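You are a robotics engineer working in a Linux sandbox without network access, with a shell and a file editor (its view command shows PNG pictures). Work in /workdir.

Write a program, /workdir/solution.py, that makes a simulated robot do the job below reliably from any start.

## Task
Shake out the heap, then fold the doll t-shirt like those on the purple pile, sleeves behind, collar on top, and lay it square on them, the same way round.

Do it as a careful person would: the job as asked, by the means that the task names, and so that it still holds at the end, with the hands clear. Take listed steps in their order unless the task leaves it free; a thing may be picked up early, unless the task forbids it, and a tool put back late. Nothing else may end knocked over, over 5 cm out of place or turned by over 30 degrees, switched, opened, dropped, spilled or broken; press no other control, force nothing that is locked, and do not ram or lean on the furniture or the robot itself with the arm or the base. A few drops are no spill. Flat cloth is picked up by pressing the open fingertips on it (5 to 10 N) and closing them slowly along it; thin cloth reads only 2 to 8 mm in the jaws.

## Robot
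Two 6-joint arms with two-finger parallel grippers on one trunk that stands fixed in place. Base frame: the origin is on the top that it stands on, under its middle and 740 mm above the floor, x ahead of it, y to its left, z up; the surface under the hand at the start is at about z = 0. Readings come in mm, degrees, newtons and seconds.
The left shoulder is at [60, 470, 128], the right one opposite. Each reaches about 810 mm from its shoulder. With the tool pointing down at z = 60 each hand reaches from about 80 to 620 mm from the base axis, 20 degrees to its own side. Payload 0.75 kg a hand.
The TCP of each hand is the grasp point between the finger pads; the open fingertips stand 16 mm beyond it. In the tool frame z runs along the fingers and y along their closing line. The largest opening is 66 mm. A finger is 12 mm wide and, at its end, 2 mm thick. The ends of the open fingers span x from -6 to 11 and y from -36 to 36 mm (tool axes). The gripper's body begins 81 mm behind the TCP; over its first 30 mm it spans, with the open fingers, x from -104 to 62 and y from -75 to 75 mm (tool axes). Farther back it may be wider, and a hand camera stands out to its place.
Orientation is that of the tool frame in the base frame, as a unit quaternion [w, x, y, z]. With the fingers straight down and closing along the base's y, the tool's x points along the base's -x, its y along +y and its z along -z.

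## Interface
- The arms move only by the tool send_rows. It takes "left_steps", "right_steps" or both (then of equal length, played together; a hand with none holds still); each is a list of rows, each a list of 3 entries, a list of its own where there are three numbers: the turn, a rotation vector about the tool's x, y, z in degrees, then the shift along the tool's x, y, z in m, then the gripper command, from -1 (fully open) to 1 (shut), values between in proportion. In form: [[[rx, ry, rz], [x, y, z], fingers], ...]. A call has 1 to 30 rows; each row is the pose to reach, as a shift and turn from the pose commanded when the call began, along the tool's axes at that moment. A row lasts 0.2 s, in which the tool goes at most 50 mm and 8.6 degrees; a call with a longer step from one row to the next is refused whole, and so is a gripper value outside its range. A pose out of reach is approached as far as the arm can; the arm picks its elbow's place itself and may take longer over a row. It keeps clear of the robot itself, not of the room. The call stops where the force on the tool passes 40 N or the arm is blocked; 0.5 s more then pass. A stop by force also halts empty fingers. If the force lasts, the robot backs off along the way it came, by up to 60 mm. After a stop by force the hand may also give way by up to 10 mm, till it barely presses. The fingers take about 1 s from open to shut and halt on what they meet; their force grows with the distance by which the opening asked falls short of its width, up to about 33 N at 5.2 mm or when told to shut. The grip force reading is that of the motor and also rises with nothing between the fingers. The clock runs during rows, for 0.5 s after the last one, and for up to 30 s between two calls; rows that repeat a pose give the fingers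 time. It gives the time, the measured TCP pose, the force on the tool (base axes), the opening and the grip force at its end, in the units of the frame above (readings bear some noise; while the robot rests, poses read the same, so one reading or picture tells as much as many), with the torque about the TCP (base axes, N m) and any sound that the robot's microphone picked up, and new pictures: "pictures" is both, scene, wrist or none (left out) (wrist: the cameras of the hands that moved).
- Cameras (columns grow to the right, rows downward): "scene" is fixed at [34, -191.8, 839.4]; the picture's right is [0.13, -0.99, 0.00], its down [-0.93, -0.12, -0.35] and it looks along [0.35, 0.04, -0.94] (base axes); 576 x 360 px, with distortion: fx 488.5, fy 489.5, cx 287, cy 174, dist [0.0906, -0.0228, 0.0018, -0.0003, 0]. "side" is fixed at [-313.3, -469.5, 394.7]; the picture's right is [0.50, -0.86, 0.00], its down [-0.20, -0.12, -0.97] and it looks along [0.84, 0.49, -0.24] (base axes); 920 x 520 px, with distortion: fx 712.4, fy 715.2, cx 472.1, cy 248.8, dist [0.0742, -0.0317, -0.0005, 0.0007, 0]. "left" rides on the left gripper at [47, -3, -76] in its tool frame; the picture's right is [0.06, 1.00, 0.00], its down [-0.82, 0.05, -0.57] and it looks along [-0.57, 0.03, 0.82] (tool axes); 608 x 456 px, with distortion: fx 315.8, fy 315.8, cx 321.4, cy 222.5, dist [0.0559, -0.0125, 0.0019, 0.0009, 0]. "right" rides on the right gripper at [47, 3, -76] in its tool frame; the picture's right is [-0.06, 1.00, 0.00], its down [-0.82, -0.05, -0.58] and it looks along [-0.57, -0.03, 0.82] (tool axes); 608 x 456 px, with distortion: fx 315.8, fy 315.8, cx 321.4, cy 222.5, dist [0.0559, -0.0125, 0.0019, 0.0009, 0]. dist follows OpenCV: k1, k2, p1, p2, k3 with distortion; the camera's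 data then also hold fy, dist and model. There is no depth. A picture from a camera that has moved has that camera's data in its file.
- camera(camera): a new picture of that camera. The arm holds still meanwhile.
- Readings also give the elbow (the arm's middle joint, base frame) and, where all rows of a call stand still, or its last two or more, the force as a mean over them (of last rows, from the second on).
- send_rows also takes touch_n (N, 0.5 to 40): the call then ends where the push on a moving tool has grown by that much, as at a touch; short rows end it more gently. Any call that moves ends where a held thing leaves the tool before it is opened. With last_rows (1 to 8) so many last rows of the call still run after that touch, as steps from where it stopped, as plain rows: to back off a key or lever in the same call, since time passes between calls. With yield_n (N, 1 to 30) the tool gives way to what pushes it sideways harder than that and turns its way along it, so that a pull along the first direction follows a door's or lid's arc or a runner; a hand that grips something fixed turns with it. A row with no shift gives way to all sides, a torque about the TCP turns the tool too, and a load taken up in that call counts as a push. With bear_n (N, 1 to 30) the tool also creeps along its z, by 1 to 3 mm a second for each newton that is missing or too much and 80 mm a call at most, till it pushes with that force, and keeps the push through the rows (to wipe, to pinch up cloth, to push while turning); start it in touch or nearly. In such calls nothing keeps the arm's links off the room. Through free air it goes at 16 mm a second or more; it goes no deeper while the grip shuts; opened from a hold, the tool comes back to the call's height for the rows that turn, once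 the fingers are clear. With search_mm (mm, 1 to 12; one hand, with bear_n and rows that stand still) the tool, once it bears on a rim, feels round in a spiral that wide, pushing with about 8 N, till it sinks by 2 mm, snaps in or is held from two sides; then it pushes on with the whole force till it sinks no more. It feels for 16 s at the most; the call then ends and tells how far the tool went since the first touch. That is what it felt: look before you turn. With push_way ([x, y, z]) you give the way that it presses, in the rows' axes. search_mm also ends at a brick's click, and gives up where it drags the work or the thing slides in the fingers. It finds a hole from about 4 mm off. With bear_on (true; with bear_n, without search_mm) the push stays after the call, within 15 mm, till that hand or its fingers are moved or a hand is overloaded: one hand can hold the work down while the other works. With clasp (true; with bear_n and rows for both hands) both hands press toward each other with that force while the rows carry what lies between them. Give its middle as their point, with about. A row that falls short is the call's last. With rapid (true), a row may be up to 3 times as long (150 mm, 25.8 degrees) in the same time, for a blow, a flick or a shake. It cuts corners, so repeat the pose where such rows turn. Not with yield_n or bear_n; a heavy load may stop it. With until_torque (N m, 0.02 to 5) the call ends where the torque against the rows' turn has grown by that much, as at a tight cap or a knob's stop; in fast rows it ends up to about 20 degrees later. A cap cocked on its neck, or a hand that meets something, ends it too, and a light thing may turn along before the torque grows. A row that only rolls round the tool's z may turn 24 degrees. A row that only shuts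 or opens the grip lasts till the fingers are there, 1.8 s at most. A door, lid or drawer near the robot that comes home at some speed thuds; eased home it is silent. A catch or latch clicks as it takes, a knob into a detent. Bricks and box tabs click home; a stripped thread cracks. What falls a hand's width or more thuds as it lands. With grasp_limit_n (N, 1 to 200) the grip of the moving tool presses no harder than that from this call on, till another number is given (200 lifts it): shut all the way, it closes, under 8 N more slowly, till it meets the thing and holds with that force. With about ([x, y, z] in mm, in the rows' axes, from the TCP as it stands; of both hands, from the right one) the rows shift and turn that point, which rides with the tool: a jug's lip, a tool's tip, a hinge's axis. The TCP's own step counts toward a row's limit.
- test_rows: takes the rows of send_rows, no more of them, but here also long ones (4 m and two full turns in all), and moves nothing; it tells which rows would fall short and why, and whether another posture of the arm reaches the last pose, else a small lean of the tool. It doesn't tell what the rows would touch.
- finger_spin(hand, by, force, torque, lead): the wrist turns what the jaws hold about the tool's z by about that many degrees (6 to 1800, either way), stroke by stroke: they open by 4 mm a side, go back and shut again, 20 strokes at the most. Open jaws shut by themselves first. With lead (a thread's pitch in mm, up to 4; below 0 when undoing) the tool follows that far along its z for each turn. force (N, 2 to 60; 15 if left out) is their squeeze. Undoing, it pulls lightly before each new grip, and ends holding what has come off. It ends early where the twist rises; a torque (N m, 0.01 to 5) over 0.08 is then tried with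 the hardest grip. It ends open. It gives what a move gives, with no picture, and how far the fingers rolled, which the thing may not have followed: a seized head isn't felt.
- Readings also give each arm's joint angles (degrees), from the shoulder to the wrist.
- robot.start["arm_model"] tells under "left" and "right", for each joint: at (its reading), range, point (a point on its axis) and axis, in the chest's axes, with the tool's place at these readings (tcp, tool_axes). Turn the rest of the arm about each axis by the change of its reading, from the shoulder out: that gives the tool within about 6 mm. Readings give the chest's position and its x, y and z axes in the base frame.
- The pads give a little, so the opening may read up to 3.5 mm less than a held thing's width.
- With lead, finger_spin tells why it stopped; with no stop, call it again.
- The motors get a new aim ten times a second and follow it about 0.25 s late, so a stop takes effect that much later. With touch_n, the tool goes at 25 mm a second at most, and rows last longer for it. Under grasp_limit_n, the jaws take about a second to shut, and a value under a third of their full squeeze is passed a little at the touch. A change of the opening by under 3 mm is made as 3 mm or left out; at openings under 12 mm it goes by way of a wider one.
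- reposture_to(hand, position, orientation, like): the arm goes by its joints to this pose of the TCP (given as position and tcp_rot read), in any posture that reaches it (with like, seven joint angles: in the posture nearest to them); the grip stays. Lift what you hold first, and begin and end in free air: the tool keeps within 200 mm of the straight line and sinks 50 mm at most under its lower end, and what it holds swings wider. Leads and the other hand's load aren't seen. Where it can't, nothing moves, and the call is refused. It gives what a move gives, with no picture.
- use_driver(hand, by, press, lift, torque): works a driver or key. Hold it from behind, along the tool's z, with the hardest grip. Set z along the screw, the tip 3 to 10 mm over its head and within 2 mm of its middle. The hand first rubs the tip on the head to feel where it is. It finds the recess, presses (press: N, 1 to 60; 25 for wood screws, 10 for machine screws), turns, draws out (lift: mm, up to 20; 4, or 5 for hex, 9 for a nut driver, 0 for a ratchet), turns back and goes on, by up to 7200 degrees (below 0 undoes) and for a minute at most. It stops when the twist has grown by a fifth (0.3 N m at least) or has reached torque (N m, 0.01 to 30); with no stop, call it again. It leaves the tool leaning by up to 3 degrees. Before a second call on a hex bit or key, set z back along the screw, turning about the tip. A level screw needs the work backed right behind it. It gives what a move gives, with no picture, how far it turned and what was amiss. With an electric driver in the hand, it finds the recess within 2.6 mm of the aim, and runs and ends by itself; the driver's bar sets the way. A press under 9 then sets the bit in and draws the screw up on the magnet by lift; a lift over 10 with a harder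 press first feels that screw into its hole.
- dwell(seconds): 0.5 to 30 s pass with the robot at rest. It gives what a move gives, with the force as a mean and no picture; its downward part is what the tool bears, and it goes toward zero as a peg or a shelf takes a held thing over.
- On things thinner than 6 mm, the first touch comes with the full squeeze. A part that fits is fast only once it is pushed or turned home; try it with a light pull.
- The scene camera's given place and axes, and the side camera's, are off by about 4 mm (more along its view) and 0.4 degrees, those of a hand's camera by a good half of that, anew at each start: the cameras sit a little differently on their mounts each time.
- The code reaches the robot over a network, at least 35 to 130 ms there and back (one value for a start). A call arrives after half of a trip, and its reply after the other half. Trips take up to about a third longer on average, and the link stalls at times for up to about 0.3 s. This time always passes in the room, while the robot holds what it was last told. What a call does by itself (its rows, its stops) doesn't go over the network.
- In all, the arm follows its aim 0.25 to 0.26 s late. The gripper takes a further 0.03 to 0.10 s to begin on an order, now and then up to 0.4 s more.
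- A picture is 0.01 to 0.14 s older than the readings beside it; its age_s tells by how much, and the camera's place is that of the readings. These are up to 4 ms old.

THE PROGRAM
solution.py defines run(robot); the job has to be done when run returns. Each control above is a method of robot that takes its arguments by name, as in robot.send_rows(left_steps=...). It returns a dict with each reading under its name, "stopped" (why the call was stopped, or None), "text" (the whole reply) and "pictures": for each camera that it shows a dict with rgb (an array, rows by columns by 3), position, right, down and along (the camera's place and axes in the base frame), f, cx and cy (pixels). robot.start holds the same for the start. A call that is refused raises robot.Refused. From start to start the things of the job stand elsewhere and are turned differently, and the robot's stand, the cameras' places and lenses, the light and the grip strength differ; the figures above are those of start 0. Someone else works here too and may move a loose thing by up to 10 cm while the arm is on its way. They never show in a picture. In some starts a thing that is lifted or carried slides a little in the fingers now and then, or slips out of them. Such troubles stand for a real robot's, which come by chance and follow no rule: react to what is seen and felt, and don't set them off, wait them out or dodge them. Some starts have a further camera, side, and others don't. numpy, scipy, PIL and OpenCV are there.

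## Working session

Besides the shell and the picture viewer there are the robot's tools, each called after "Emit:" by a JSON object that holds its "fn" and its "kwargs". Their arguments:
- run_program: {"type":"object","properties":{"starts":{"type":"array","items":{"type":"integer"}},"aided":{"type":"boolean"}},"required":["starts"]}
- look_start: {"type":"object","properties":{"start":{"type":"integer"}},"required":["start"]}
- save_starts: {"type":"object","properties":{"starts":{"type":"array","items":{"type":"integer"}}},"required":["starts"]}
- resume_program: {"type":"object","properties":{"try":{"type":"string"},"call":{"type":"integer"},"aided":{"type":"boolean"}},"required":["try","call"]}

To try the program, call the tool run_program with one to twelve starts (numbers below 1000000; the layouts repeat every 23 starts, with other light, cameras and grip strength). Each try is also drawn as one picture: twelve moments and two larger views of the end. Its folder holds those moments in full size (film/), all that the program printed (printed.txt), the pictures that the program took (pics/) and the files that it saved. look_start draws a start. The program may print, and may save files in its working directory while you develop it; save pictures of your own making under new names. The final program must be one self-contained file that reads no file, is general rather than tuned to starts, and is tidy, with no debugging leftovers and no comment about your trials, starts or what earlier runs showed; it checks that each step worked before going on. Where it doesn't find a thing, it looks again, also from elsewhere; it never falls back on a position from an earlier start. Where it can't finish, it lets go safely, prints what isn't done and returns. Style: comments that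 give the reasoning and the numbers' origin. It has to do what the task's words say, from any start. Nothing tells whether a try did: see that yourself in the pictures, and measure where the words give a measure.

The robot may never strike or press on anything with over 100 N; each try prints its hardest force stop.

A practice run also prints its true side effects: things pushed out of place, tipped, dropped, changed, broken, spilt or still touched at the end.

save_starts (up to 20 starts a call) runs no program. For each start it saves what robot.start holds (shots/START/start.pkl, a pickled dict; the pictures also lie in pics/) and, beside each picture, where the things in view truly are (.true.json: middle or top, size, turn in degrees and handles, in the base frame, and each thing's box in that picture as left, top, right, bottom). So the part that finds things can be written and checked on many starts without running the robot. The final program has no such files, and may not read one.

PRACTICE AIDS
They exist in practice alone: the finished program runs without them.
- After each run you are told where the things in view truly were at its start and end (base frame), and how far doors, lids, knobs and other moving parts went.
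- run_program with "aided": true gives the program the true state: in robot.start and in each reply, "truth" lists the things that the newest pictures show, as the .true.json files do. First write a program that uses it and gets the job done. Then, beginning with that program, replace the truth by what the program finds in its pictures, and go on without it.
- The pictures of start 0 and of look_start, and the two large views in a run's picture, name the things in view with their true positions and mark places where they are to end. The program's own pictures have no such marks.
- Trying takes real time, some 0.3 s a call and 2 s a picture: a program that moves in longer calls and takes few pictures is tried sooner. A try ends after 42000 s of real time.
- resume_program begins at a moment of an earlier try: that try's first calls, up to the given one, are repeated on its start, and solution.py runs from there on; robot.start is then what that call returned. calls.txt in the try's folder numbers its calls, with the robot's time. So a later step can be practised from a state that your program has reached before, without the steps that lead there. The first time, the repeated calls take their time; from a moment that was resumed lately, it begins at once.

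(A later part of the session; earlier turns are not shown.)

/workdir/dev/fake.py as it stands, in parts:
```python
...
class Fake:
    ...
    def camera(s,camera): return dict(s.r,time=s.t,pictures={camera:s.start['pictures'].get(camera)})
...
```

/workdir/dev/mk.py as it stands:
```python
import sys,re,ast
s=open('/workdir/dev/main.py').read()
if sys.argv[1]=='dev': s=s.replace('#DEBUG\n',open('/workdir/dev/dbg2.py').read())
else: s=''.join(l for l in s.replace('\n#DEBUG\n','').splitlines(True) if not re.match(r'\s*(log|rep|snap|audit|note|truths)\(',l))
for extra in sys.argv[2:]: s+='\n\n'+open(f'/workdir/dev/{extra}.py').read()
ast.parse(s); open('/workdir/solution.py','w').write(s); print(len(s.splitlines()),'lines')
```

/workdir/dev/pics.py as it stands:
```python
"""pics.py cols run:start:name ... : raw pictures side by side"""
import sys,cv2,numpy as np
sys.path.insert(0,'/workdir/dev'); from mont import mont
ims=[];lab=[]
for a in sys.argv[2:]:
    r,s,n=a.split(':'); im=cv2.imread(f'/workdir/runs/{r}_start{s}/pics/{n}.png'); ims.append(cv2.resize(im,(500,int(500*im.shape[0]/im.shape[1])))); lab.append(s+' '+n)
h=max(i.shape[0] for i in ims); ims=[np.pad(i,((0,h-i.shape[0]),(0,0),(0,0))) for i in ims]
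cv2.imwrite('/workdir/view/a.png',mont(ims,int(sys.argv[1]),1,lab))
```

View /workdir/view/a.png

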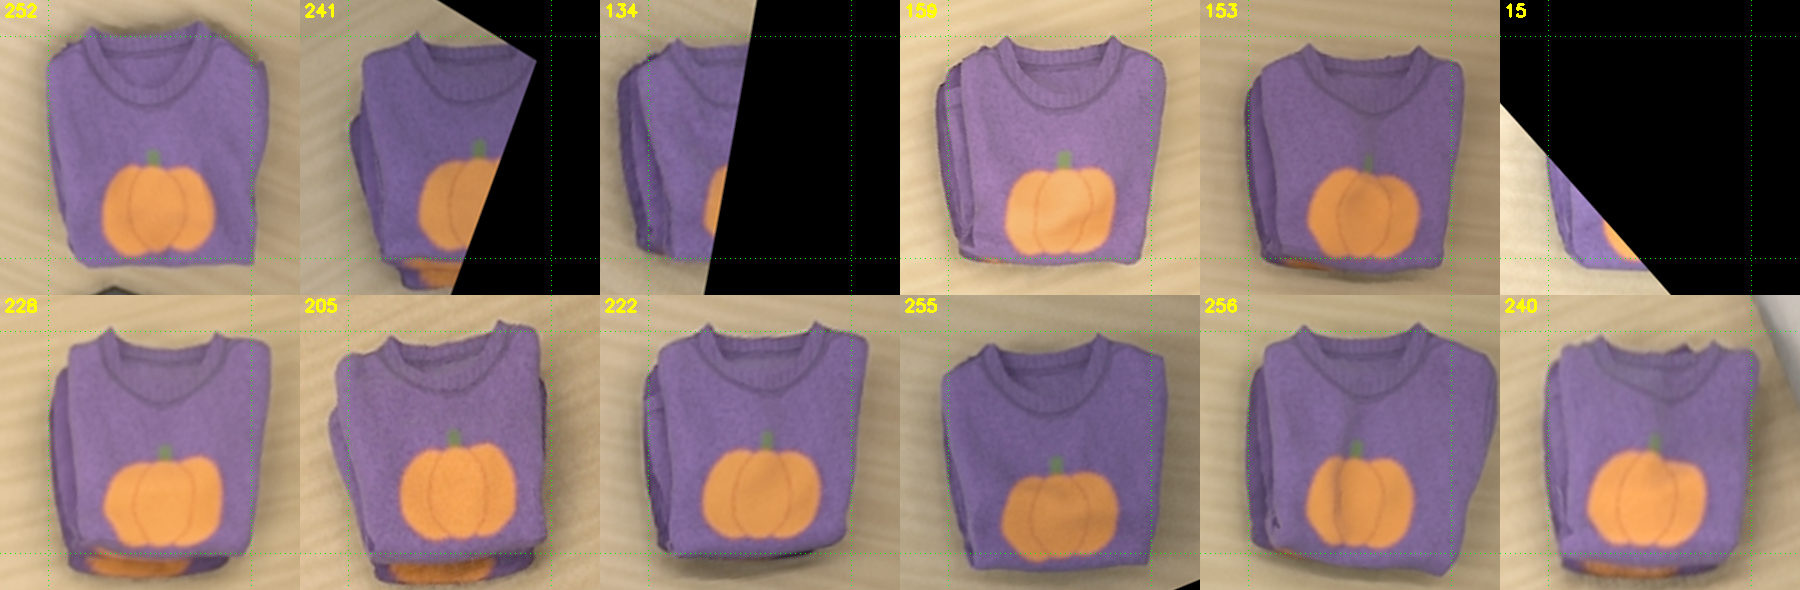

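Emit:
{"fn": "run_program", "kwargs": {"starts": [300,301,302,303,304,305,306,307,308,309,310,311]}}

```text
start 300: the program ran to its end; ended at 254 s after 135 calls; force stops 0; side effects: none; picture: runs/048_start300/film.png
truly, at the start (base frame, mm): purple doll t-shirt middle [340.0, -197.0, 21.0], its own corners (two of the hem, then the upper outer ends) [[264.0, -264.0, 2.0], [317.0, -258.0, 21.0], [416.0, -293.0, 3.0], [320.0, -99.0, 1.0]], the middle of its top edge [419.0, -243.0, 8.0], 27% lying open; folded doll t-shirt middle [398.0, -467.0, 30.0], turned -112.0 degrees; blue eye middle [314.0, 353.0, 64.0], turned -90.0 degrees; folded doll t-shirt middle [406.0, -472.0, 10.0], turned -114.0 degrees; blue eye middle [314.0, 317.0, 64.0], turned -90.0 degrees; leaflet middle [589.0, 335.0, 133.0], turned -90.0 degrees; scrap tray middle [235.0, 200.0, 11.0], turned -86.0 degrees
truly, at the end (base frame, mm): purple doll t-shirt middle [389.0, -464.0, 51.0], its own corners (two of the hem, then the upper outer ends) [[466.0, -463.0, 52.0], [431.0, -527.0, 50.0], [432.0, -481.0, 45.0], [400.0, -511.0, 54.0]], the middle of its top edge [477.0, -499.0, 42.0], 31% lying open; blue eye middle [314.0, 353.0, 64.0], turned -90.0 degrees; blue eye middle [314.0, 317.0, 64.0], turned -90.0 degrees; scrap tray middle [235.0, 200.0, 11.0], turned -86.0 degrees; leaflet middle [589.0, 335.0, 133.0], turned -90.0 degrees; folded doll t-shirt middle [409.0, -466.0, 30.0], turned -112.0 degrees; folded doll t-shirt middle [398.0, -466.0, 10.0], turned -114.0 degrees
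The shirt lies folded on the pile.

start 301: the program ran to its end; ended at 242 s after 126 calls; force stops 0; side effects: none; picture: runs/048_start301/film.png
truly, at the start (base frame, mm): purple doll t-shirt middle [373.0, -123.0, 21.0], its own corners (two of the hem, then the upper outer ends) [[324.0, -210.0, 2.0], [371.0, -188.0, 21.0], [477.0, -189.0, 3.0], [323.0, -36.0, 1.0]], the middle of its top edge [463.0, -140.0, 8.0], 27% lying open; scrap tray middle [235.0, 200.0, 11.0], turned -86.0 degrees; folded doll t-shirt middle [263.0, -432.0, 30.0], turned -84.0 degrees; folded doll t-shirt middle [273.0, -425.0, 10.0], turned -86.0 degrees; blue eye middle [314.0, 317.0, 64.0], turned -90.0 degrees
truly, at the end (base frame, mm): purple doll t-shirt middle [269.0, -432.0, 52.0], its own corners (two of the hem, then the upper outer ends) [[330.0, -428.0, 51.0], [333.0, -481.0, 46.0], [268.0, -454.0, 65.0], [329.0, -436.0, 55.0]], the middle of its top edge [364.0, -417.0, 42.0], 30% lying open; blue eye middle [314.0, 317.0, 64.0], turned -90.0 degrees; scrap tray middle [235.0, 200.0, 11.0], turned -86.0 degrees; leaflet middle [589.0, 335.0, 133.0], turned -90.0 degrees; folded doll t-shirt middle [291.0, -425.0, 30.0], turned -84.0 degrees; folded doll t-shirt middle [290.0, -419.0, 10.0], turned -83.0 degrees
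The shirt lies folded on the pile.

start 302: the program ran to its end; ended at 269 s after 143 calls; force stops 0; side effects: none; picture: runs/048_start302/film.png
truly, at the start (base frame, mm): purple doll t-shirt middle [383.0, -135.0, 21.0], its own corners (two of the hem, then the upper outer ends) [[299.0, -189.0, 2.0], [351.0, -192.0, 21.0], [444.0, -242.0, 3.0], [380.0, -35.0, 1.0]], the middle of its top edge [455.0, -192.0, 8.0], 27% lying open; blue eye middle [314.0, 353.0, 64.0], turned -90.0 degrees; blue eye middle [314.0, 317.0, 64.0], turned -90.0 degrees; leaflet middle [589.0, 335.0, 133.0], turned -90.0 degrees; folded doll t-shirt middle [301.0, -444.0, 30.0], turned -82.0 degrees; folded doll t-shirt middle [311.0, -435.0, 10.0], turned -85.0 degrees; scrap tray middle [235.0, 200.0, 11.0], turned -86.0 degrees
truly, at the end (base frame, mm): purple doll t-shirt middle [287.0, -440.0, 52.0], its own corners (two of the hem, then the upper outer ends) [[344.0, -420.0, 50.0], [338.0, -467.0, 50.0], [347.0, -430.0, 50.0], [326.0, -477.0, 58.0]], the middle of its top edge [383.0, -430.0, 42.0], 31% lying open; blue eye middle [314.0, 353.0, 64.0], turned -90.0 degrees; blue eye middle [314.0, 317.0, 64.0], turned -90.0 degrees; scrap tray middle [235.0, 200.0, 11.0], turned -86.0 degrees; leaflet middle [589.0, 335.0, 133.0], turned -90.0 degrees; folded doll t-shirt middle [300.0, -438.0, 30.0], turned -84.0 degrees; folded doll t-shirt middle [304.0, -431.0, 10.0], turned -88.0 degrees
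The shirt lies folded on the pile.

start 303: the program ran to its end; ended at 331 s after 181 calls; force stops 0; side effects: none; picture: runs/048_start303/film.png
truly, at the start (base frame, mm): purple doll t-shirt middle [297.0, -161.0, 21.0], its own corners (two of the hem, then the upper outer ends) [[255.0, -252.0, 2.0], [301.0, -226.0, 21.0], [406.0, -218.0, 3.0], [240.0, -79.0, 1.0]], the middle of its top edge [388.0, -170.0, 8.0], 26% lying open; scrap tray middle [235.0, 200.0, 11.0], turned -86.0 degrees; folded doll t-shirt middle [339.0, -481.0, 30.0], turned -104.0 degrees; folded doll t-shirt middle [348.0, -487.0, 10.0], turned -107.0 degrees; blue eye middle [314.0, 317.0, 64.0], turned -90.0 degrees; eye clamp middle [301.0, 335.0, 58.0], turned -90.0 degrees; blue eye middle [314.0, 353.0, 64.0], turned -90.0 degrees
truly, at the end (base frame, mm): purple doll t-shirt middle [340.0, -477.0, 52.0], its own corners (two of the hem, then the upper outer ends) [[433.0, -446.0, 49.0], [377.0, -544.0, 48.0], [398.0, -494.0, 47.0], [379.0, -469.0, 50.0]], the middle of its top edge [430.0, -498.0, 42.0], 31% lying open; blue eye middle [314.0, 353.0, 64.0], turned -90.0 degrees; eye clamp middle [301.0, 335.0, 58.0], turned -90.0 degrees; blue eye middle [314.0, 317.0, 64.0], turned -90.0 degrees; scrap tray middle [235.0, 200.0, 11.0], turned -86.0 degrees; leaflet middle [589.0, 335.0, 133.0], turned -90.0 degrees; folded doll t-shirt middle [360.0, -475.0, 30.0], turned -106.0 degrees; folded doll t-shirt middle [357.0, -484.0, 10.0], turned -107.0 degrees
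Not done: the collar is not seen to lie flat on top

start 304: the program ran to its end; ended at 255 s after 130 calls; force stops 0; side effects: none; picture: runs/048_start304/film.png
truly, at the start (base frame, mm): purple doll t-shirt middle [311.0, -184.0, 21.0], its own corners (two of the hem, then the upper outer ends) [[251.0, -264.0, 2.0], [301.0, -248.0, 21.0], [406.0, -262.0, 3.0], [272.0, -92.0, 1.0]], the middle of its top edge [398.0, -212.0, 8.0], 27% lying open; blue eye middle [314.0, 353.0, 64.0], turned -90.0 degrees; folded doll t-shirt middle [325.0, -430.0, 30.0], turned -92.0 degrees; blue eye middle [314.0, 317.0, 64.0], turned -90.0 degrees; folded doll t-shirt middle [333.0, -429.0, 10.0], turned -95.0 degrees; leaflet middle [589.0, 335.0, 133.0], turned -90.0 degrees; scrap tray middle [235.0, 200.0, 11.0], turned -86.0 degrees
truly, at the end (base frame, mm): purple doll t-shirt middle [314.0, -424.0, 54.0], its own corners (two of the hem, then the upper outer ends) [[387.0, -415.0, 52.0], [379.0, -454.0, 52.0], [328.0, -410.0, 49.0], [339.0, -410.0, 54.0]], the middle of its top edge [408.0, -423.0, 43.0], 27% lying open; blue eye middle [314.0, 353.0, 64.0], turned -90.0 degrees; blue eye middle [314.0, 317.0, 64.0], turned -90.0 degrees; scrap tray middle [235.0, 200.0, 11.0], turned -86.0 degrees; leaflet middle [589.0, 335.0, 133.0], turned -90.0 degrees; folded doll t-shirt middle [325.0, -416.0, 30.0], turned -88.0 degrees; folded doll t-shirt middle [325.0, -417.0, 10.0], turned -88.0 degrees
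The shirt lies folded on the pile.

start 305: the program ran to its end; ended at 275 s after 150 calls; force stops 0; side effects: none; picture: runs/048_start305/film.png
truly, at the start (base frame, mm): purple doll t-shirt middle [358.0, -202.0, 21.0], its own corners (two of the hem, then the upper outer ends) [[282.0, -268.0, 2.0], [335.0, -263.0, 21.0], [434.0, -298.0, 3.0], [339.0, -104.0, 1.0]], the middle of its top edge [437.0, -247.0, 8.0], 27% lying open; folded doll t-shirt middle [392.0, -431.0, 30.0], turned -105.0 degrees; blue eye middle [314.0, 317.0, 64.0], turned -90.0 degrees; folded doll t-shirt middle [400.0, -438.0, 10.0], turned -108.0 degrees; leaflet middle [589.0, 335.0, 133.0], turned -90.0 degrees; scrap tray middle [235.0, 200.0, 11.0], turned -86.0 degrees
truly, at the end (base frame, mm): purple doll t-shirt middle [375.0, -424.0, 51.0], its own corners (two of the hem, then the upper outer ends) [[454.0, -419.0, 45.0], [430.0, -456.0, 51.0], [419.0, -413.0, 50.0], [396.0, -462.0, 52.0]], the middle of its top edge [465.0, -453.0, 43.0], 29% lying open; blue eye middle [314.0, 317.0, 64.0], turned -90.0 degrees; scrap tray middle [235.0, 200.0, 11.0], turned -86.0 degrees; leaflet middle [589.0, 335.0, 133.0], turned -90.0 degrees; folded doll t-shirt middle [407.0, -435.0, 30.0], turned -107.0 degrees; folded doll t-shirt middle [388.0, -438.0, 10.0], turned -108.0 degrees
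The shirt lies folded on the pile.

start 306: the program ran to its end; ended at 248 s after 136 calls; force stops 0; side effects: none; picture: runs/048_start306/film.png
truly, at the start (base frame, mm): purple doll t-shirt middle [397.0, -196.0, 21.0], its own corners (two of the hem, then the upper outer ends) [[328.0, -270.0, 2.0], [380.0, -260.0, 21.0], [482.0, -285.0, 3.0], [368.0, -101.0, 1.0]], the middle of its top edge [480.0, -234.0, 8.0], 26% lying open; blue eye middle [314.0, 353.0, 64.0], turned -90.0 degrees; blue eye middle [314.0, 317.0, 64.0], turned -90.0 degrees; leaflet middle [589.0, 335.0, 133.0], turned -90.0 degrees; folded doll t-shirt middle [437.0, -415.0, 30.0], turned -52.0 degrees; folded doll t-shirt middle [439.0, -409.0, 10.0], turned -54.0 degrees; scrap tray middle [235.0, 200.0, 11.0], turned -86.0 degrees
truly, at the end (base frame, mm): purple doll t-shirt middle [419.0, -412.0, 52.0], its own corners (two of the hem, then the upper outer ends) [[433.0, -332.0, 50.0], [473.0, -370.0, 48.0], [440.0, -345.0, 48.0], [459.0, -397.0, 54.0]], the middle of its top edge [492.0, -357.0, 43.0], 29% lying open; blue eye middle [314.0, 353.0, 64.0], turned -90.0 degrees; blue eye middle [314.0, 317.0, 64.0], turned -90.0 degrees; scrap tray middle [235.0, 200.0, 11.0], turned -86.0 degrees; leaflet middle [589.0, 335.0, 133.0], turned -90.0 degrees; folded doll t-shirt middle [437.0, -404.0, 30.0], turned -49.0 degrees; folded doll t-shirt middle [431.0, -403.0, 10.0], turned -49.0 degrees
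The shirt lies folded on the pile.

start 307: the program ran to its end; ended at 262 s after 138 calls; force stops 0; side effects: none; picture: runs/048_start307/film.png
truly, at the start (base frame, mm): purple doll t-shirt middle [363.0, -123.0, 21.0], its own corners (two of the hem, then the upper outer ends) [[305.0, -205.0, 2.0], [355.0, -187.0, 21.0], [460.0, -198.0, 3.0], [321.0, -32.0, 1.0]], the middle of its top edge [451.0, -148.0, 8.0], 26% lying open; blue eye middle [314.0, 353.0, 64.0], turned -90.0 degrees; blue eye middle [314.0, 317.0, 64.0], turned -90.0 degrees; folded doll t-shirt middle [375.0, -488.0, 30.0], turned -107.0 degrees; leaflet middle [589.0, 335.0, 133.0], turned -90.0 degrees; folded doll t-shirt middle [383.0, -494.0, 10.0], turned -110.0 degrees; scrap tray middle [235.0, 200.0, 11.0], turned -86.0 degrees
truly, at the end (base frame, mm): purple doll t-shirt middle [368.0, -493.0, 52.0], its own corners (two of the hem, then the upper outer ends) [[442.0, -478.0, 49.0], [421.0, -536.0, 48.0], [427.0, -462.0, 52.0], [394.0, -538.0, 58.0]], the middle of its top edge [460.0, -520.0, 42.0], 29% lying open; blue eye middle [314.0, 353.0, 64.0], turned -90.0 degrees; blue eye middle [314.0, 317.0, 64.0], turned -90.0 degrees; scrap tray middle [235.0, 200.0, 11.0], turned -86.0 degrees; leaflet middle [589.0, 335.0, 133.0], turned -90.0 degrees; folded doll t-shirt middle [377.0, -491.0, 30.0], turned -105.0 degrees; folded doll t-shirt middle [375.0, -499.0, 10.0], turned -105.0 degrees
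The shirt lies folded on the pile.

start 308: the program ran to its end; ended at 238 s after 126 calls; force stops 0; side effects: none; picture: runs/048_start308/film.png
truly, at the start (base frame, mm): purple doll t-shirt middle [370.0, -113.0, 21.0], its own corners (two of the hem, then the upper outer ends) [[319.0, -200.0, 2.0], [367.0, -178.0, 21.0], [473.0, -180.0, 3.0], [321.0, -26.0, 1.0]], the middle of its top edge [460.0, -131.0, 8.0], 27% lying open; folded doll t-shirt middle [410.0, -411.0, 30.0], turned -61.0 degrees; folded doll t-shirt middle [414.0, -401.0, 10.0], turned -64.0 degrees; scrap tray middle [235.0, 200.0, 11.0], turned -86.0 degrees
truly, at the end (base frame, mm): purple doll t-shirt middle [396.0, -421.0, 52.0], its own corners (two of the hem, then the upper outer ends) [[441.0, -363.0, 50.0], [468.0, -409.0, 50.0], [411.0, -380.0, 49.0], [446.0, -438.0, 61.0]], the middle of its top edge [480.0, -382.0, 42.0], 28% lying open; blue eye middle [314.0, 353.0, 64.0], turned -90.0 degrees; blue eye middle [314.0, 317.0, 64.0], turned -90.0 degrees; scrap tray middle [235.0, 200.0, 11.0], turned -86.0 degrees; leaflet middle [589.0, 335.0, 133.0], turned -90.0 degrees; folded doll t-shirt middle [416.0, -414.0, 30.0], turned -66.0 degrees; folded doll t-shirt middle [417.0, -407.0, 10.0], turned -67.0 degrees
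The shirt lies folded on the pile.

start 309: the program ran to its end; ended at 270 s after 145 calls; force stops 0; side effects: none; picture: runs/048_start309/film.png
truly, at the start (base frame, mm): purple doll t-shirt middle [326.0, -125.0, 21.0], its own corners (two of the hem, then the upper outer ends) [[254.0, -195.0, 2.0], [306.0, -188.0, 21.0], [407.0, -218.0, 3.0], [302.0, -28.0, 1.0]], the middle of its top edge [407.0, -167.0, 8.0], 27% lying open; blue eye middle [314.0, 353.0, 64.0], turned -90.0 degrees; folded doll t-shirt middle [377.0, -479.0, 30.0], turned -112.0 degrees; blue eye middle [314.0, 317.0, 64.0], turned -90.0 degrees; folded doll t-shirt middle [385.0, -483.0, 10.0], turned -115.0 degrees; leaflet middle [589.0, 335.0, 133.0], turned -90.0 degrees; scrap tray middle [235.0, 200.0, 11.0], turned -86.0 degrees
truly, at the end (base frame, mm): purple doll t-shirt middle [359.0, -493.0, 51.0], its own corners (two of the hem, then the upper outer ends) [[438.0, -487.0, 46.0], [401.0, -558.0, 50.0], [351.0, -545.0, 56.0], [397.0, -480.0, 47.0]], the middle of its top edge [448.0, -522.0, 42.0], 32% lying open; blue eye middle [314.0, 353.0, 64.0], turned -90.0 degrees; blue eye middle [314.0, 317.0, 64.0], turned -90.0 degrees; scrap tray middle [235.0, 200.0, 11.0], turned -86.0 degrees; leaflet middle [589.0, 335.0, 133.0], turned -90.0 degrees; folded doll t-shirt middle [377.0, -491.0, 30.0], turned -110.0 degrees; folded doll t-shirt middle [377.0, -498.0, 10.0], turned -112.0 degrees
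The shirt lies folded on the pile.

start 310: the program ran to its end; ended at 298 s after 155 calls; force stops 0; side effects: none; picture: runs/048_start310/film.png
truly, at the start (base frame, mm): purple doll t-shirt middle [390.0, -195.0, 21.0], its own corners (two of the hem, then the upper outer ends) [[303.0, -243.0, 2.0], [355.0, -250.0, 21.0], [445.0, -305.0, 3.0], [393.0, -95.0, 1.0]], the middle of its top edge [459.0, -256.0, 8.0], 26% lying open; folded doll t-shirt middle [390.0, -464.0, 30.0], turned -111.0 degrees; folded doll t-shirt middle [398.0, -469.0, 10.0], turned -114.0 degrees; scrap tray middle [285.0, 200.0, 11.0], turned -86.0 degrees
truly, at the end (base frame, mm): purple doll t-shirt middle [505.0, -285.0, 16.0], its own corners (two of the hem, then the upper outer ends) [[438.0, -276.0, 1.0], [480.0, -274.0, 1.0], [474.0, -249.0, 1.0], [527.0, -235.0, 9.0]], the middle of its top edge [488.0, -185.0, 2.0], 31% lying open; scrap tray middle [285.0, 200.0, 11.0], turned -86.0 degrees; folded doll t-shirt middle [371.0, -465.0, 30.0], turned -103.0 degrees; leaflet middle [639.0, 335.0, 133.0], turned -90.0 degrees; folded doll t-shirt middle [389.0, -444.0, 10.0], turned -106.0 degrees
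Not done: the shirt is not laid square on the pile, as a move was stopped: stopped in row 3 (left hand): the held thing left the tool; the commanded pose is now the measured one

start 311: the program ran to its end; ended at 5 s after 3 calls; force stops 0; side effects: none; picture: runs/048_start311/film.png
truly, at the start (base frame, mm): purple doll t-shirt middle [354.0, -100.0, 21.0], its own corners (two of the hem, then the upper outer ends) [[279.0, -167.0, 2.0], [331.0, -162.0, 21.0], [431.0, -196.0, 3.0], [334.0, -2.0, 1.0]], the middle of its top edge [434.0, -145.0, 8.0], 27% lying open; scrap tray middle [235.0, 200.0, 11.0], turned -86.0 degrees; folded doll t-shirt middle [347.0, -470.0, 30.0], turned -79.0 degrees; folded doll t-shirt middle [355.0, -459.0, 10.0], turned -81.0 degrees; blue eye middle [314.0, 317.0, 64.0], turned -90.0 degrees
truly, at the end (base frame, mm): purple doll t-shirt middle [354.0, -100.0, 21.0], its own corners (two of the hem, then the upper outer ends) [[279.0, -167.0, 2.0], [331.0, -162.0, 21.0], [431.0, -196.0, 3.0], [334.0, -2.0, 1.0]], the middle of its top edge [434.0, -145.0, 8.0], 27% lying open; leaflet middle [589.0, 335.0, 133.0], turned -90.0 degrees; blue eye middle [314.0, 317.0, 64.0], turned -90.0 degrees; folded doll t-shirt middle [347.0, -470.0, 30.0], turned -79.0 degrees; folded doll t-shirt middle [355.0, -459.0, 10.0], turned -81.0 degrees; scrap tray middle [235.0, 200.0, 11.0], turned -86.0 degrees
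Not done: the shirt is not folded, as a move was stopped: stopped in row 10 (left hand): the arm was blocked; the commanded pose is now the measured one
```

```bash
cd /workdir; cat runs/048_start311/log.txt | cut -c1-250; cat runs/048_start311/calls.txt | cut -c1-300; echo; sed -n '/ band/,$p' runs/048_start310/log.txt | head -24 | cut -c1-220; grep -B16 ' band' runs/048_start310/log.txt | cut -c1-200
```

```text
   TEXT stopped in row 10 (left hand): the arm was blocked; the comm [ 4 -1  4] [ 439 -505  372]
HALT a move was stopped: stopped in row 10 (left hand): the arm was blocked; the commanded pose is now the measured one
   TEXT left hand out of reach, approached as far as the arm can: ro [ 4 -1  5] [ 439 -505  372]
   TEXT left hand out of reach, approached as far as the arm can: ro [3 0 4] [ 439 -505  372]
1 3.2 s send_rows
2 4.5 s send_rows
3 5.3 s send_rows

 band -68.0 68.0 grips [ 4 36] [ -1 -46] mid -1.6 z 7.9 11.8 closed [([ 8, 34]), ([  2, -42])]
  at [(([-2,  2, -4]), 7.0), (([-1,  2,  3]), 6.3)]
  at [(([ 0, -1, -2]), 7.0), (([ 3, -1,  4]), 6.3)]
   TEXT stopped in row 3 (left hand): the held thing left the tool;  [2 2 1] [ 344 -226  124]
HALT a move was stopped: stopped in row 3 (left hand): the held thing left the tool; the commanded pose is now the measured one
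PILE [ 268 -194] 25.0 5.5 1.0
  plan 709.1 [(3, 136, 10), (3, 175, -52)]
 down [3 1 2]
  e [-2  3  0] 11.8
  e [1 2 2] 9.2
  e [-1  1 -0] 10.1
   tilt 10.0 flip 180.0
PILE [ 350 -305] 44.3 4.9 1.0
  off [ 3 -1  9] with [1 6] 0.0
  plan 645.4 [(1, 58, 4), (3, 228, -68)]
 down [0 0 4]
  e [-1 -1 -1] 10.2
  e [-0  0 -1] 12.1
   tilt 10.0 flip -180.0
PILE [ 313 -259] 49.7 4.6 1.0
  off [ 3 -0  1] with [0 6] -4.0
  plan 488.0 [(3, 237, -69)]
 down [2 2 1]
  e [-2  1  5] 7.5
  plan 307.5 [(1, 161, 22)]
 down [ 2 -1  1]
  e [-2 -5  3] 7.4
  e [-2 -3  4] 7.4
  e [ 2 -4  2] 8.6
   tilt 10.0 flip 0.0
PILE [ 268 -194] 24.8 3.0 1.0
  off [10 -9 -1] with [2 6] -5.2
BROUGHT 1.0 [10 -9 -1] 191.0
 grasp [('left', ([487, -35]), -64, ([ 15, -32])), ('right', ([ 518, -115]), -64, ([-9, 18]))]
 offset right [ 2 10] 98.1
 gauge left at [12 35] offset [-2 14] was [6 8] 8.2
 gauge right at [  2 -45] offset [3 5] was [6 8] 12.1
 gauge left at [ 4 36] offset [-2 16] was [-2 14] 7.9
 gauge right at [ -1 -46] offset [3 5] was [3 5] 11.8
pinch t=213.5 | l [485 -24   8] e=[-1  0  7] w=8.0 | r [ 522 -104   12] e=[ 3 -1  7] w=6.5
 band -68.0 68.0 grips [ 4 36] [ -1 -46] mid -1.6 z 7.9 11.8 closed [([ 8, 34]), ([  2, -42])]
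```

View /workdir/runs/048_start311/film.png

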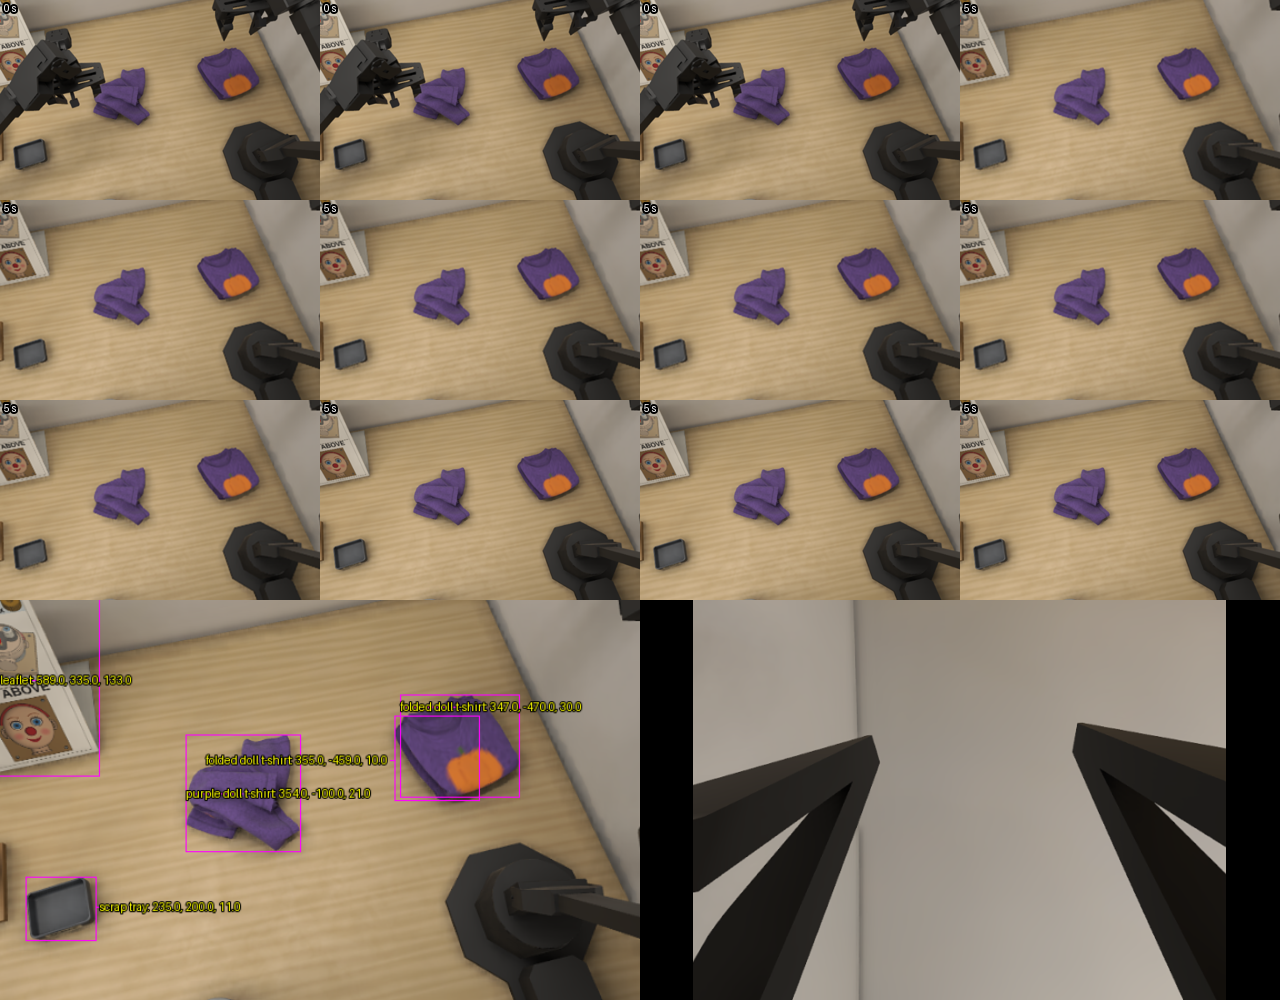

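```bash
cd /workdir; cat > solution.py <<'E'
def run(robot):
    print(robot.start.get('text'))
    for k,v in robot.start.items():
        if k.startswith('left'): print(k,v)
    for c in ('side','left'):
        try: robot.camera(camera=c)
        except Exception as e: print(c,e)
E
ls runs/048_start311/pics runs/048_start311/film | tr '\n' ' '
```

```text
runs/048_start311/film: 00_0s.png 01_0s.png 02_0s.png 03_5s.png 04_5s.png 05_5s.png 06_5s.png 07_5s.png 08_5s.png 09_5s.png 10_5s.png 11_5s.png  runs/048_start311/pics: 000_left.json 000_left.png 000_right.json 000_right.png 000_scene.json 000_scene.png 000_side.json 000_side.png 
```

Emit:
{"fn": "resume_program", "kwargs": {"try": "048_start311", "call": 1}}

```text
start 311: the program ran to its end; ended at 3 s after 2 calls; force stops 0; side effects: none; picture: runs/049_start311/film.png
truly, at the start (base frame, mm): purple doll t-shirt middle [354.0, -100.0, 21.0], its own corners (two of the hem, then the upper outer ends) [[279.0, -167.0, 2.0], [331.0, -162.0, 21.0], [431.0, -196.0, 3.0], [334.0, -2.0, 1.0]], the middle of its top edge [434.0, -145.0, 8.0], 27% lying open; scrap tray middle [235.0, 200.0, 11.0], turned -86.0 degrees; folded doll t-shirt middle [347.0, -470.0, 30.0], turned -79.0 degrees; folded doll t-shirt middle [355.0, -459.0, 10.0], turned -81.0 degrees; blue eye middle [314.0, 317.0, 64.0], turned -90.0 degrees
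truly, at the end (base frame, mm): purple doll t-shirt middle [354.0, -100.0, 21.0], its own corners (two of the hem, then the upper outer ends) [[279.0, -167.0, 2.0], [331.0, -162.0, 21.0], [431.0, -196.0, 3.0], [334.0, -2.0, 1.0]], the middle of its top edge [434.0, -145.0, 8.0], 27% lying open; leaflet middle [589.0, 335.0, 133.0], turned -90.0 degrees; blue eye middle [314.0, 317.0, 64.0], turned -90.0 degrees; folded doll t-shirt middle [347.0, -470.0, 30.0], turned -79.0 degrees; folded doll t-shirt middle [355.0, -459.0, 10.0], turned -81.0 degrees; scrap tray middle [235.0, 200.0, 11.0], turned -86.0 degrees
time: 3.2
left_position: [524.1, 259.7, 255.2]
left_tcp_rot: [-0.001, 0.16, 0.987, -0.014]
left_contact_force: [13.9, -5.6, 10.4]
left_wrist_torque: [-0.19, -0.2, -0.04]
left_grip_width: 44.1
left_grasp_force: 0.1
left_joint angles: [23.7, 50.2, 0.0, 2.8, 2.0, 126.7, 6.5]
left_elbow: [306.1, 362.1, 274.0]
right_position: [438.8, -504.6, 371.7]
right_tcp_rot: [0.379, 0.002, 0.926, 0.001]
right_contact_force: [3.9, -0.6, 4.5]
right_wrist_torque: [0.02, 0.3, 0.02]
right_grip_width: 65.9
right_grasp_force: 0.1
right_joint angles: [-8.3, -20.0, 0.0, 93.8, 6.7, 62.3, -8.9]
right_elbow: [13.9, -463.1, 430.0]
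left joints allow a turn about the tool's z of: [0.0, 0.0]
right joints allow a turn about the tool's z of: [180.0, -160.0]
chest position: [-0.0, -0.2, 128.0]
chest axes: [[1.0, 0.0, 0.0], [0.0, 1.0, 0.0], [0.0, 0.0, 1.0]]
stops so far: 1
stopped in row 10 (left hand): the arm was blocked; the commanded pose is now the measured one
left_position [524.1, 259.7, 255.2]
left_tcp_rot [-0.001, 0.16, 0.987, -0.014]
left_contact_force [13.9, -5.6, 10.4]
left_wrist_torque [-0.19, -0.2, -0.04]
left_grip_width 44.1
left_grasp_force 0.1
left_joint angles [23.7, 50.2, 0.0, 2.8, 2.0, 126.7, 6.5]
left_elbow [306.1, 362.1, 274.0]
left joints allow a turn about the tool's z of [0.0, 0.0]
```

Emit:
{"fn": "save_starts", "kwargs": {"starts": [311]}}

```text
shots/311: start.pkl, pics/000_scene.true.json, pics/000_right.true.json, pics/000_left.true.json, pics/000_side.true.json
```

```bash
cd /workdir; python3 dev/mk.py dev; python3 - <<'E'
import pickle,glob,numpy as np
st=pickle.load(open('/workdir/shots/311/start.pkl','rb'))
for k,v in st.items():
    if k.startswith(('left','right')): print(k,v)
print(st['arm_model']['left'])
P=np.array([[int(d.split('/')[-1])]+list(s['left_position'])+list(s['right_position']) for d in glob.glob('/workdir/shots/*') for s in [pickle.load(open(d+'/start.pkl','rb'))]])
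print(P[:,1:].min(0),P[:,1:].max(0)); print(P[np.argsort(-P[:,1])][:14].round())
E
```

```text
1393 lines
left_position [287.6, -3.7, 225.3]
left_tcp_rot [-0.003, 0.003, 1.0, 0.005]
left_contact_force [0.3, 0.5, -0.5]
left_wrist_torque [0.12, 0.01, 0.02]
left_grip_width 65.9
left_grasp_force 0.0
left_joint angles [64.3, 50.0, 0.0, 10.0, 0.1, 120.7, 64.0]
left_elbow [175.9, 227.9, 274.9]
right_position [309.1, -407.3, 326.8]
right_tcp_rot [-0.006, 0.0, 1.0, -0.002]
right_contact_force [0.1, 1.4, 0.9]
right_wrist_torque [0.02, -0.05, -0.06]
right_grip_width 65.9
right_grasp_force 0.1
right_joint angles [14.2, -16.0, 0.0, 87.8, -0.1, 109.0, 14.2]
right_elbow [35.0, -476.1, 433.1]
{'at': [64.31, 50.01, 0.0, 10.04, 0.07, 120.66, 64.02], 'range': [[-175.0, 175.0], [-104.0, 70.0], [0.0, 0.0], [2.0, 178.0], [-175.0, 175.0], [-105.0, 126.0], [-175.0, 175.0]], 'point': [[60.0, 470.0, -48.0], [60.0, 470.0, 0.0], [60.0, 470.0, 0.0], [176.2, 228.4, 147.2], [251.4, 72.3, 247.1], [288.9, -5.8, 297.0], [288.3, -4.7, 192.3]], 'axis': [[0.0, 0.0, -1.0], [0.9011, 0.4336, 0.0], [0.0, 0.0, 0.0], [0.9011, 0.4336, 0.0], [-0.3756, 0.7807, -0.4994], [0.9014, 0.433, -0.0011], [0.0063, -0.0106, 0.9999]], 'slides': [False, False, False, False, False, False, False], 'tcp': [287.7, -3.7, 97.3], 'tool_axes': [[-1.0, 0.0048, 0.0056], [0.0049, 0.9999, 0.0106], [-0.0055, 0.0106, -0.9999]]}
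[ 287.1   -3.7  203.   250.8 -478.3  225.9] [ 397.   471.3  303.5  431.7 -275.2  357.9]
[[ 135.  397.  470.  302.  320. -404.  308.]
 [ 120.  397.  471.  288.  308. -282.  293.]
 [ 121.  397.  470.  304.  334. -313.  309.]
 [ 129.  397.  471.  282.  398. -395.  288.]
 [ 125.  397.  470.  298.  285. -343.  303.]
 [  12.  397.  470.  293.  325. -311.  298.]
 [ 150.  397.  469.  267.  392. -422.  273.]
 [   8.  397.  471.  280.  282. -354.  286.]
 [  18.  397.  470.  290.  338. -355.  296.]
 [   7.  397.  470.  292.  354. -382.  298.]
 [ 144.  397.  470.  268.  340. -408.  273.]
 [  17.  397.  470.  302.  285. -372.  309.]
 [ 155.  397.  469.  264.  368. -434.  271.]
 [ 111.  396.  470.  289.  303. -387.  296.]]
```

View /workdir/runs/049_start311/film.png

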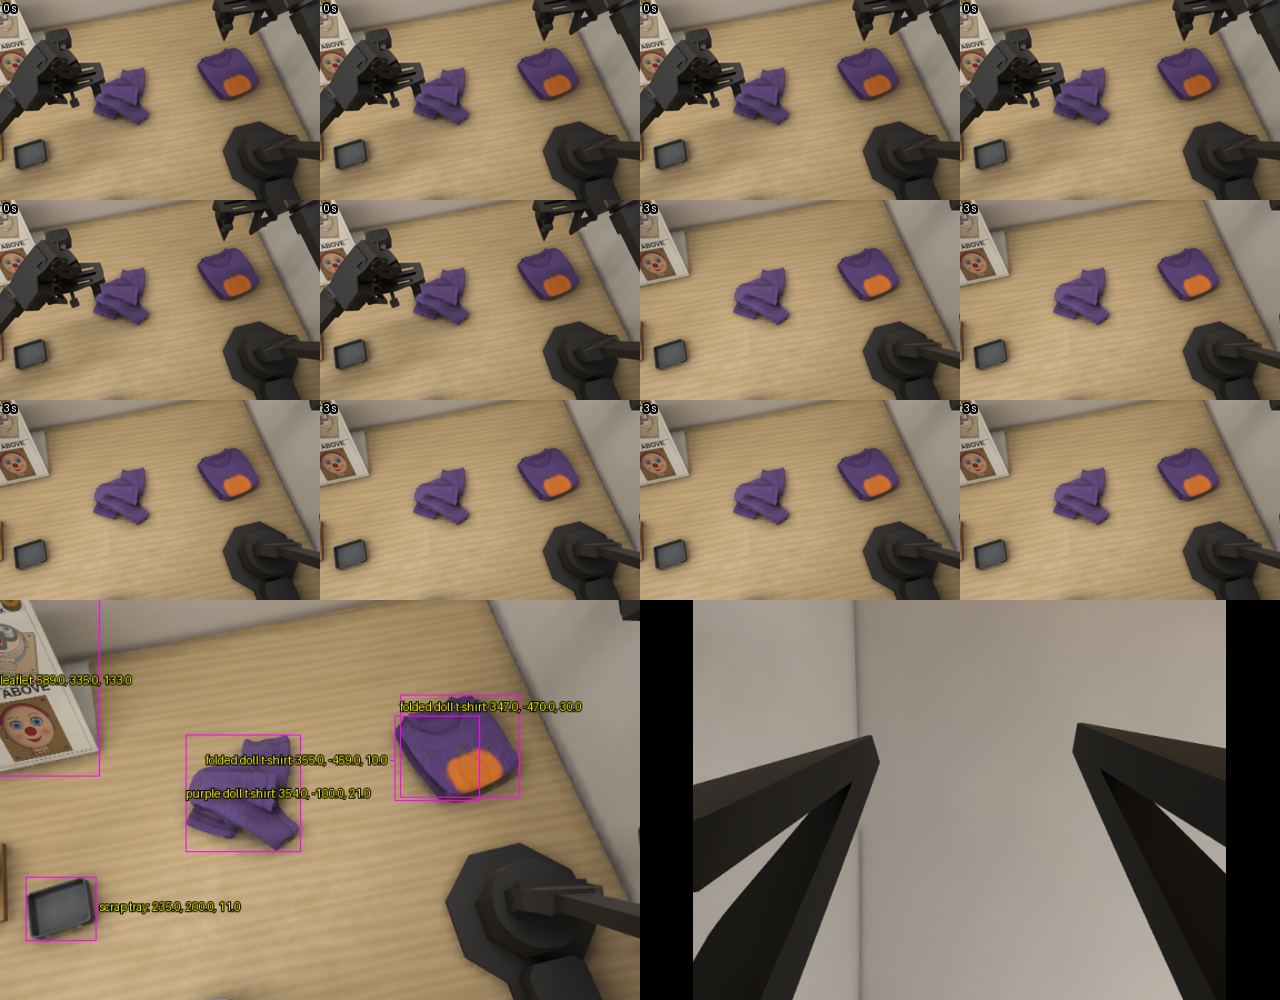

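```bash
cd /workdir; python3 - <<'E'
import pickle,glob,numpy as np
P=np.array([[int(d.split('/')[-1]),s['left_joint angles'][3],s['right_joint angles'][3],s['left_position'][1]] for d in glob.glob('/workdir/shots/*') for s in [pickle.load(open(d+'/start.pkl','rb'))]])
print(P[np.argsort(P[:,1])][:8].round().tolist(), P[:,2].min())
E
awk '$2>205 && $2<245' runs/048_start310/calls.txt | tr '\n' ';'; ls runs/048_start310/pics | grep png | tail -16 | tr '\n' ' '; echo; grep -E "TROUBLE|^lying|^TOP|OVER|STEER|SLID| band|pinch|BROUGHT" runs/048_start303/log.txt | cut -c1-150
```

```text
[[311.0, 10.0, 88.0, -4.0], [10.0, 14.0, 82.0, -3.0], [254.0, 18.0, 81.0, -2.0], [113.0, 18.0, 92.0, -2.0], [146.0, 19.0, 93.0, -1.0], [255.0, 19.0, 88.0, -1.0], [256.0, 21.0, 89.0, -1.0], [148.0, 21.0, 88.0, -0.0]] 75.1
99 207.2 s send_rows;100 209.6 s send_rows;101 209.7 s camera;102 209.8 s camera;103 213.5 s send_rows;104 214.7 s send_rows;105 216.2 s send_rows;106 217.6 s send_rows;107 217.7 s camera;108 220.1 s send_rows;109 221.1 s send_rows;110 222.7 s send_rows;111 226.0 s send_rows;112 228.0 s send_rows;113 228.1 s camera;114 233.2 s send_rows;115 234.4 s send_rows;116 235.8 s send_rows;117 237.1 s send_rows;118 238.1 s send_rows;119 239.5 s send_rows;120 244.2 s send_rows;121 244.2 s camera;099_scene.png 108_scene.png 110_right.png 116_left.png 117_right.png 123_left.png 124_right.png 130_side.png 137_scene.png 146_scene.png 153_scene.png 164_scene.png 171_scene.png 178_scene.png 180_scene.png 181_side.png 
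pinch t=26.1 | l [ 240 -102    3] e=[ -3 -10   7] w=4.4 | r [ 399 -198    2] e=[2 4 7] w=4.8
lying [358  91] 78.0 2.5 | [ 299 -114] 78.0 2.7 | 74.0 213.6
lying [356  90] 77.0 2.0 | [ 258 -249] 77.0 4.0 | 73.8 353.1
pinch t=84.0 | l [418  30   3] e=[ 1 -6  7] w=4.6 | r [ 326 -246    3] e=[2 2 7] w=4.4
lying [375  79] 76.8 2.4 | [ 272 -257] 72.8 2.2 | 72.9 351.3
pinch t=116.7 | l [293  59   2] e=[ 5 -5  7] w=4.2 | r [ 217 -219    3] e=[1 4 7] w=4.4
lying [353  81] 78.9 2.3 | [ 246 -253] 72.9 2.6 | 72.1 350.0
lying [647  23] 37.0 1.6 | [ 342 -149] 29.0 3.3 | 29.6 350.0
BROUGHT 1.2 [ 7 -6 -5] 221.2
pinch t=258.7 | l [475 -30   8] e=[ 0 -7  7] w=7.7 | r [ 511 -119    7] e=[-4  1  7] w=8.4
 band -64.0 64.0 grips [ 4 36] [ -7 -46] mid -4.5 z 7.9 7.0 closed [([-1, 33]), ([ -5, -44])]
STEER [104 -10   0] 2.7 2.6
TOP [108 -12  -1] 5.5 [-93 -99] [105  81] in [ 237 -214] 24.6
OVER 0.0
SLID 16.4
BROUGHT 1.0 [10 11  0] 327.1
```

```bash
cd /workdir; python3 dev/topu.py 048 300,301,302,303,304,305,306,307,308,309 0.7 5 last
```

```text
(no output)
```

View /workdir/view/a.png

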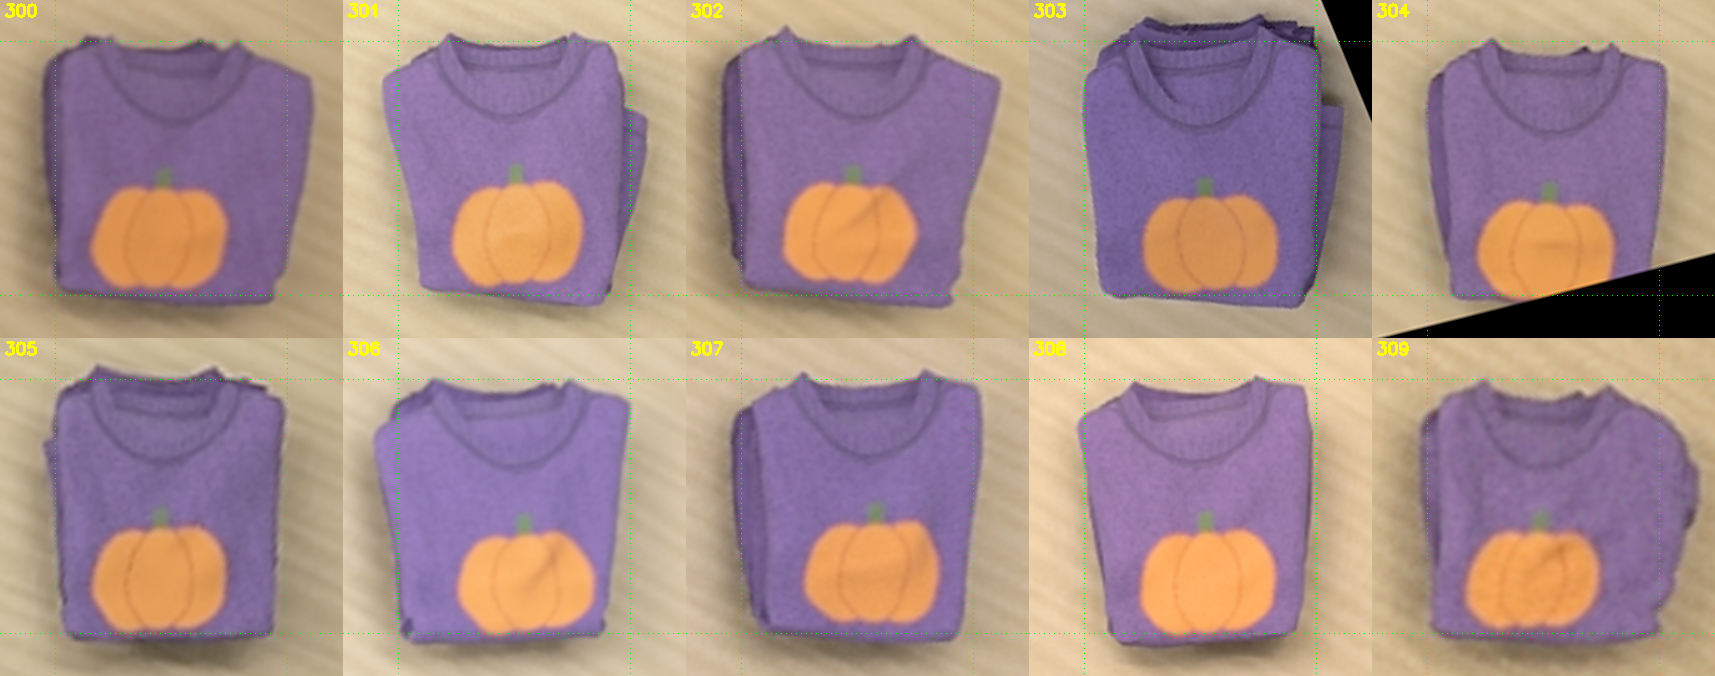

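```bash
cd /workdir; cat > dev/probe.py <<'E'
def run(robot):
    print(robot.start.get('text'))
    for c in ('scene','side','left','right'):
        try: robot.camera(camera=c)
        except Exception as e: print(c,e)
E
cp dev/probe.py solution.py
```

```text
(no output)
```

Emit:
{"fn": "resume_program", "kwargs": {"try": "048_start310", "call": 108}}

```text
start 310: the program ran to its end; ended at 221 s after 4 calls; force stops 0; side effects: doll pile was pushed out of place; doll tee is still touched; picture: runs/051_start310/film.png
truly, at the start (base frame, mm): purple doll t-shirt middle [390.0, -195.0, 21.0], its own corners (two of the hem, then the upper outer ends) [[303.0, -243.0, 2.0], [355.0, -250.0, 21.0], [445.0, -305.0, 3.0], [393.0, -95.0, 1.0]], the middle of its top edge [459.0, -256.0, 8.0], 26% lying open; folded doll t-shirt middle [390.0, -464.0, 30.0], turned -111.0 degrees; folded doll t-shirt middle [398.0, -469.0, 10.0], turned -114.0 degrees; scrap tray middle [285.0, 200.0, 11.0], turned -86.0 degrees
truly, at the end (base frame, mm): purple doll t-shirt middle [362.0, -165.0, 52.0], its own corners (two of the hem, then the upper outer ends) [[338.0, -117.0, 2.0], [378.0, -156.0, 1.0], [376.0, -147.0, 14.0], [400.0, -189.0, 31.0]], the middle of its top edge [441.0, -150.0, 2.0], 23% lying open; folded doll t-shirt middle [269.0, -189.0, 30.0], turned -63.0 degrees; folded doll t-shirt middle [276.0, -191.0, 10.0], turned -64.0 degrees; scrap tray middle [285.0, 200.0, 11.0], turned -86.0 degrees
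time: 220.1
left_position: [291.2, -108.3, 117.4]
left_tcp_rot: [0.244, 0.516, 0.806, -0.156]
left_contact_force: [3.3, -8.5, 2.2]
left_wrist_torque: [0.25, 0.17, -0.01]
left_grip_width: 0.0
left_grasp_force: 13.5
left_joint angles: [68.9, 34.3, 0.0, 67.0, -3.0, 45.2, 5.0]
left_elbow: [139.0, 266.1, 342.0]
right_position: [344.2, -225.4, 123.9]
right_tcp_rot: [-0.151, 0.531, 0.83, 0.086]
right_contact_force: [1.8, 0.6, 0.2]
right_wrist_torque: [-0.01, 0.13, 0.02]
right_grip_width: 6.3
right_grasp_force: 16.6
right_joint angles: [30.2, 5.2, 0.0, 106.2, 21.5, 69.1, 87.5]
right_elbow: [135.1, -425.9, 421.1]
left joints allow a turn about the tool's z of: [180.0, -170.0]
right joints allow a turn about the tool's z of: [80.0, -260.0]
chest position: [-0.0, 0.1, 128.1]
chest axes: [[1.0, 0.0, 0.0], [0.0, 1.0, 0.0], [0.0, 0.0, 1.0]]
stopped in row 3 (left hand): the held thing left the tool; the commanded pose is now the measured one
```

```bash
cd /workdir; python3 dev/mk.py dev; ls runs/051_start310/pics | grep png | tr '\n' ' '; python3 dev/pics.py 3 048:310:130_side $(ls runs/051_start310/pics | grep png | tail -4 | sed 's/.png//; s/^/051:310:/') 048:310:137_scene
```

```text
1393 lines
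137_scene.png 138_side.png 139_left.png 140_right.png 
```

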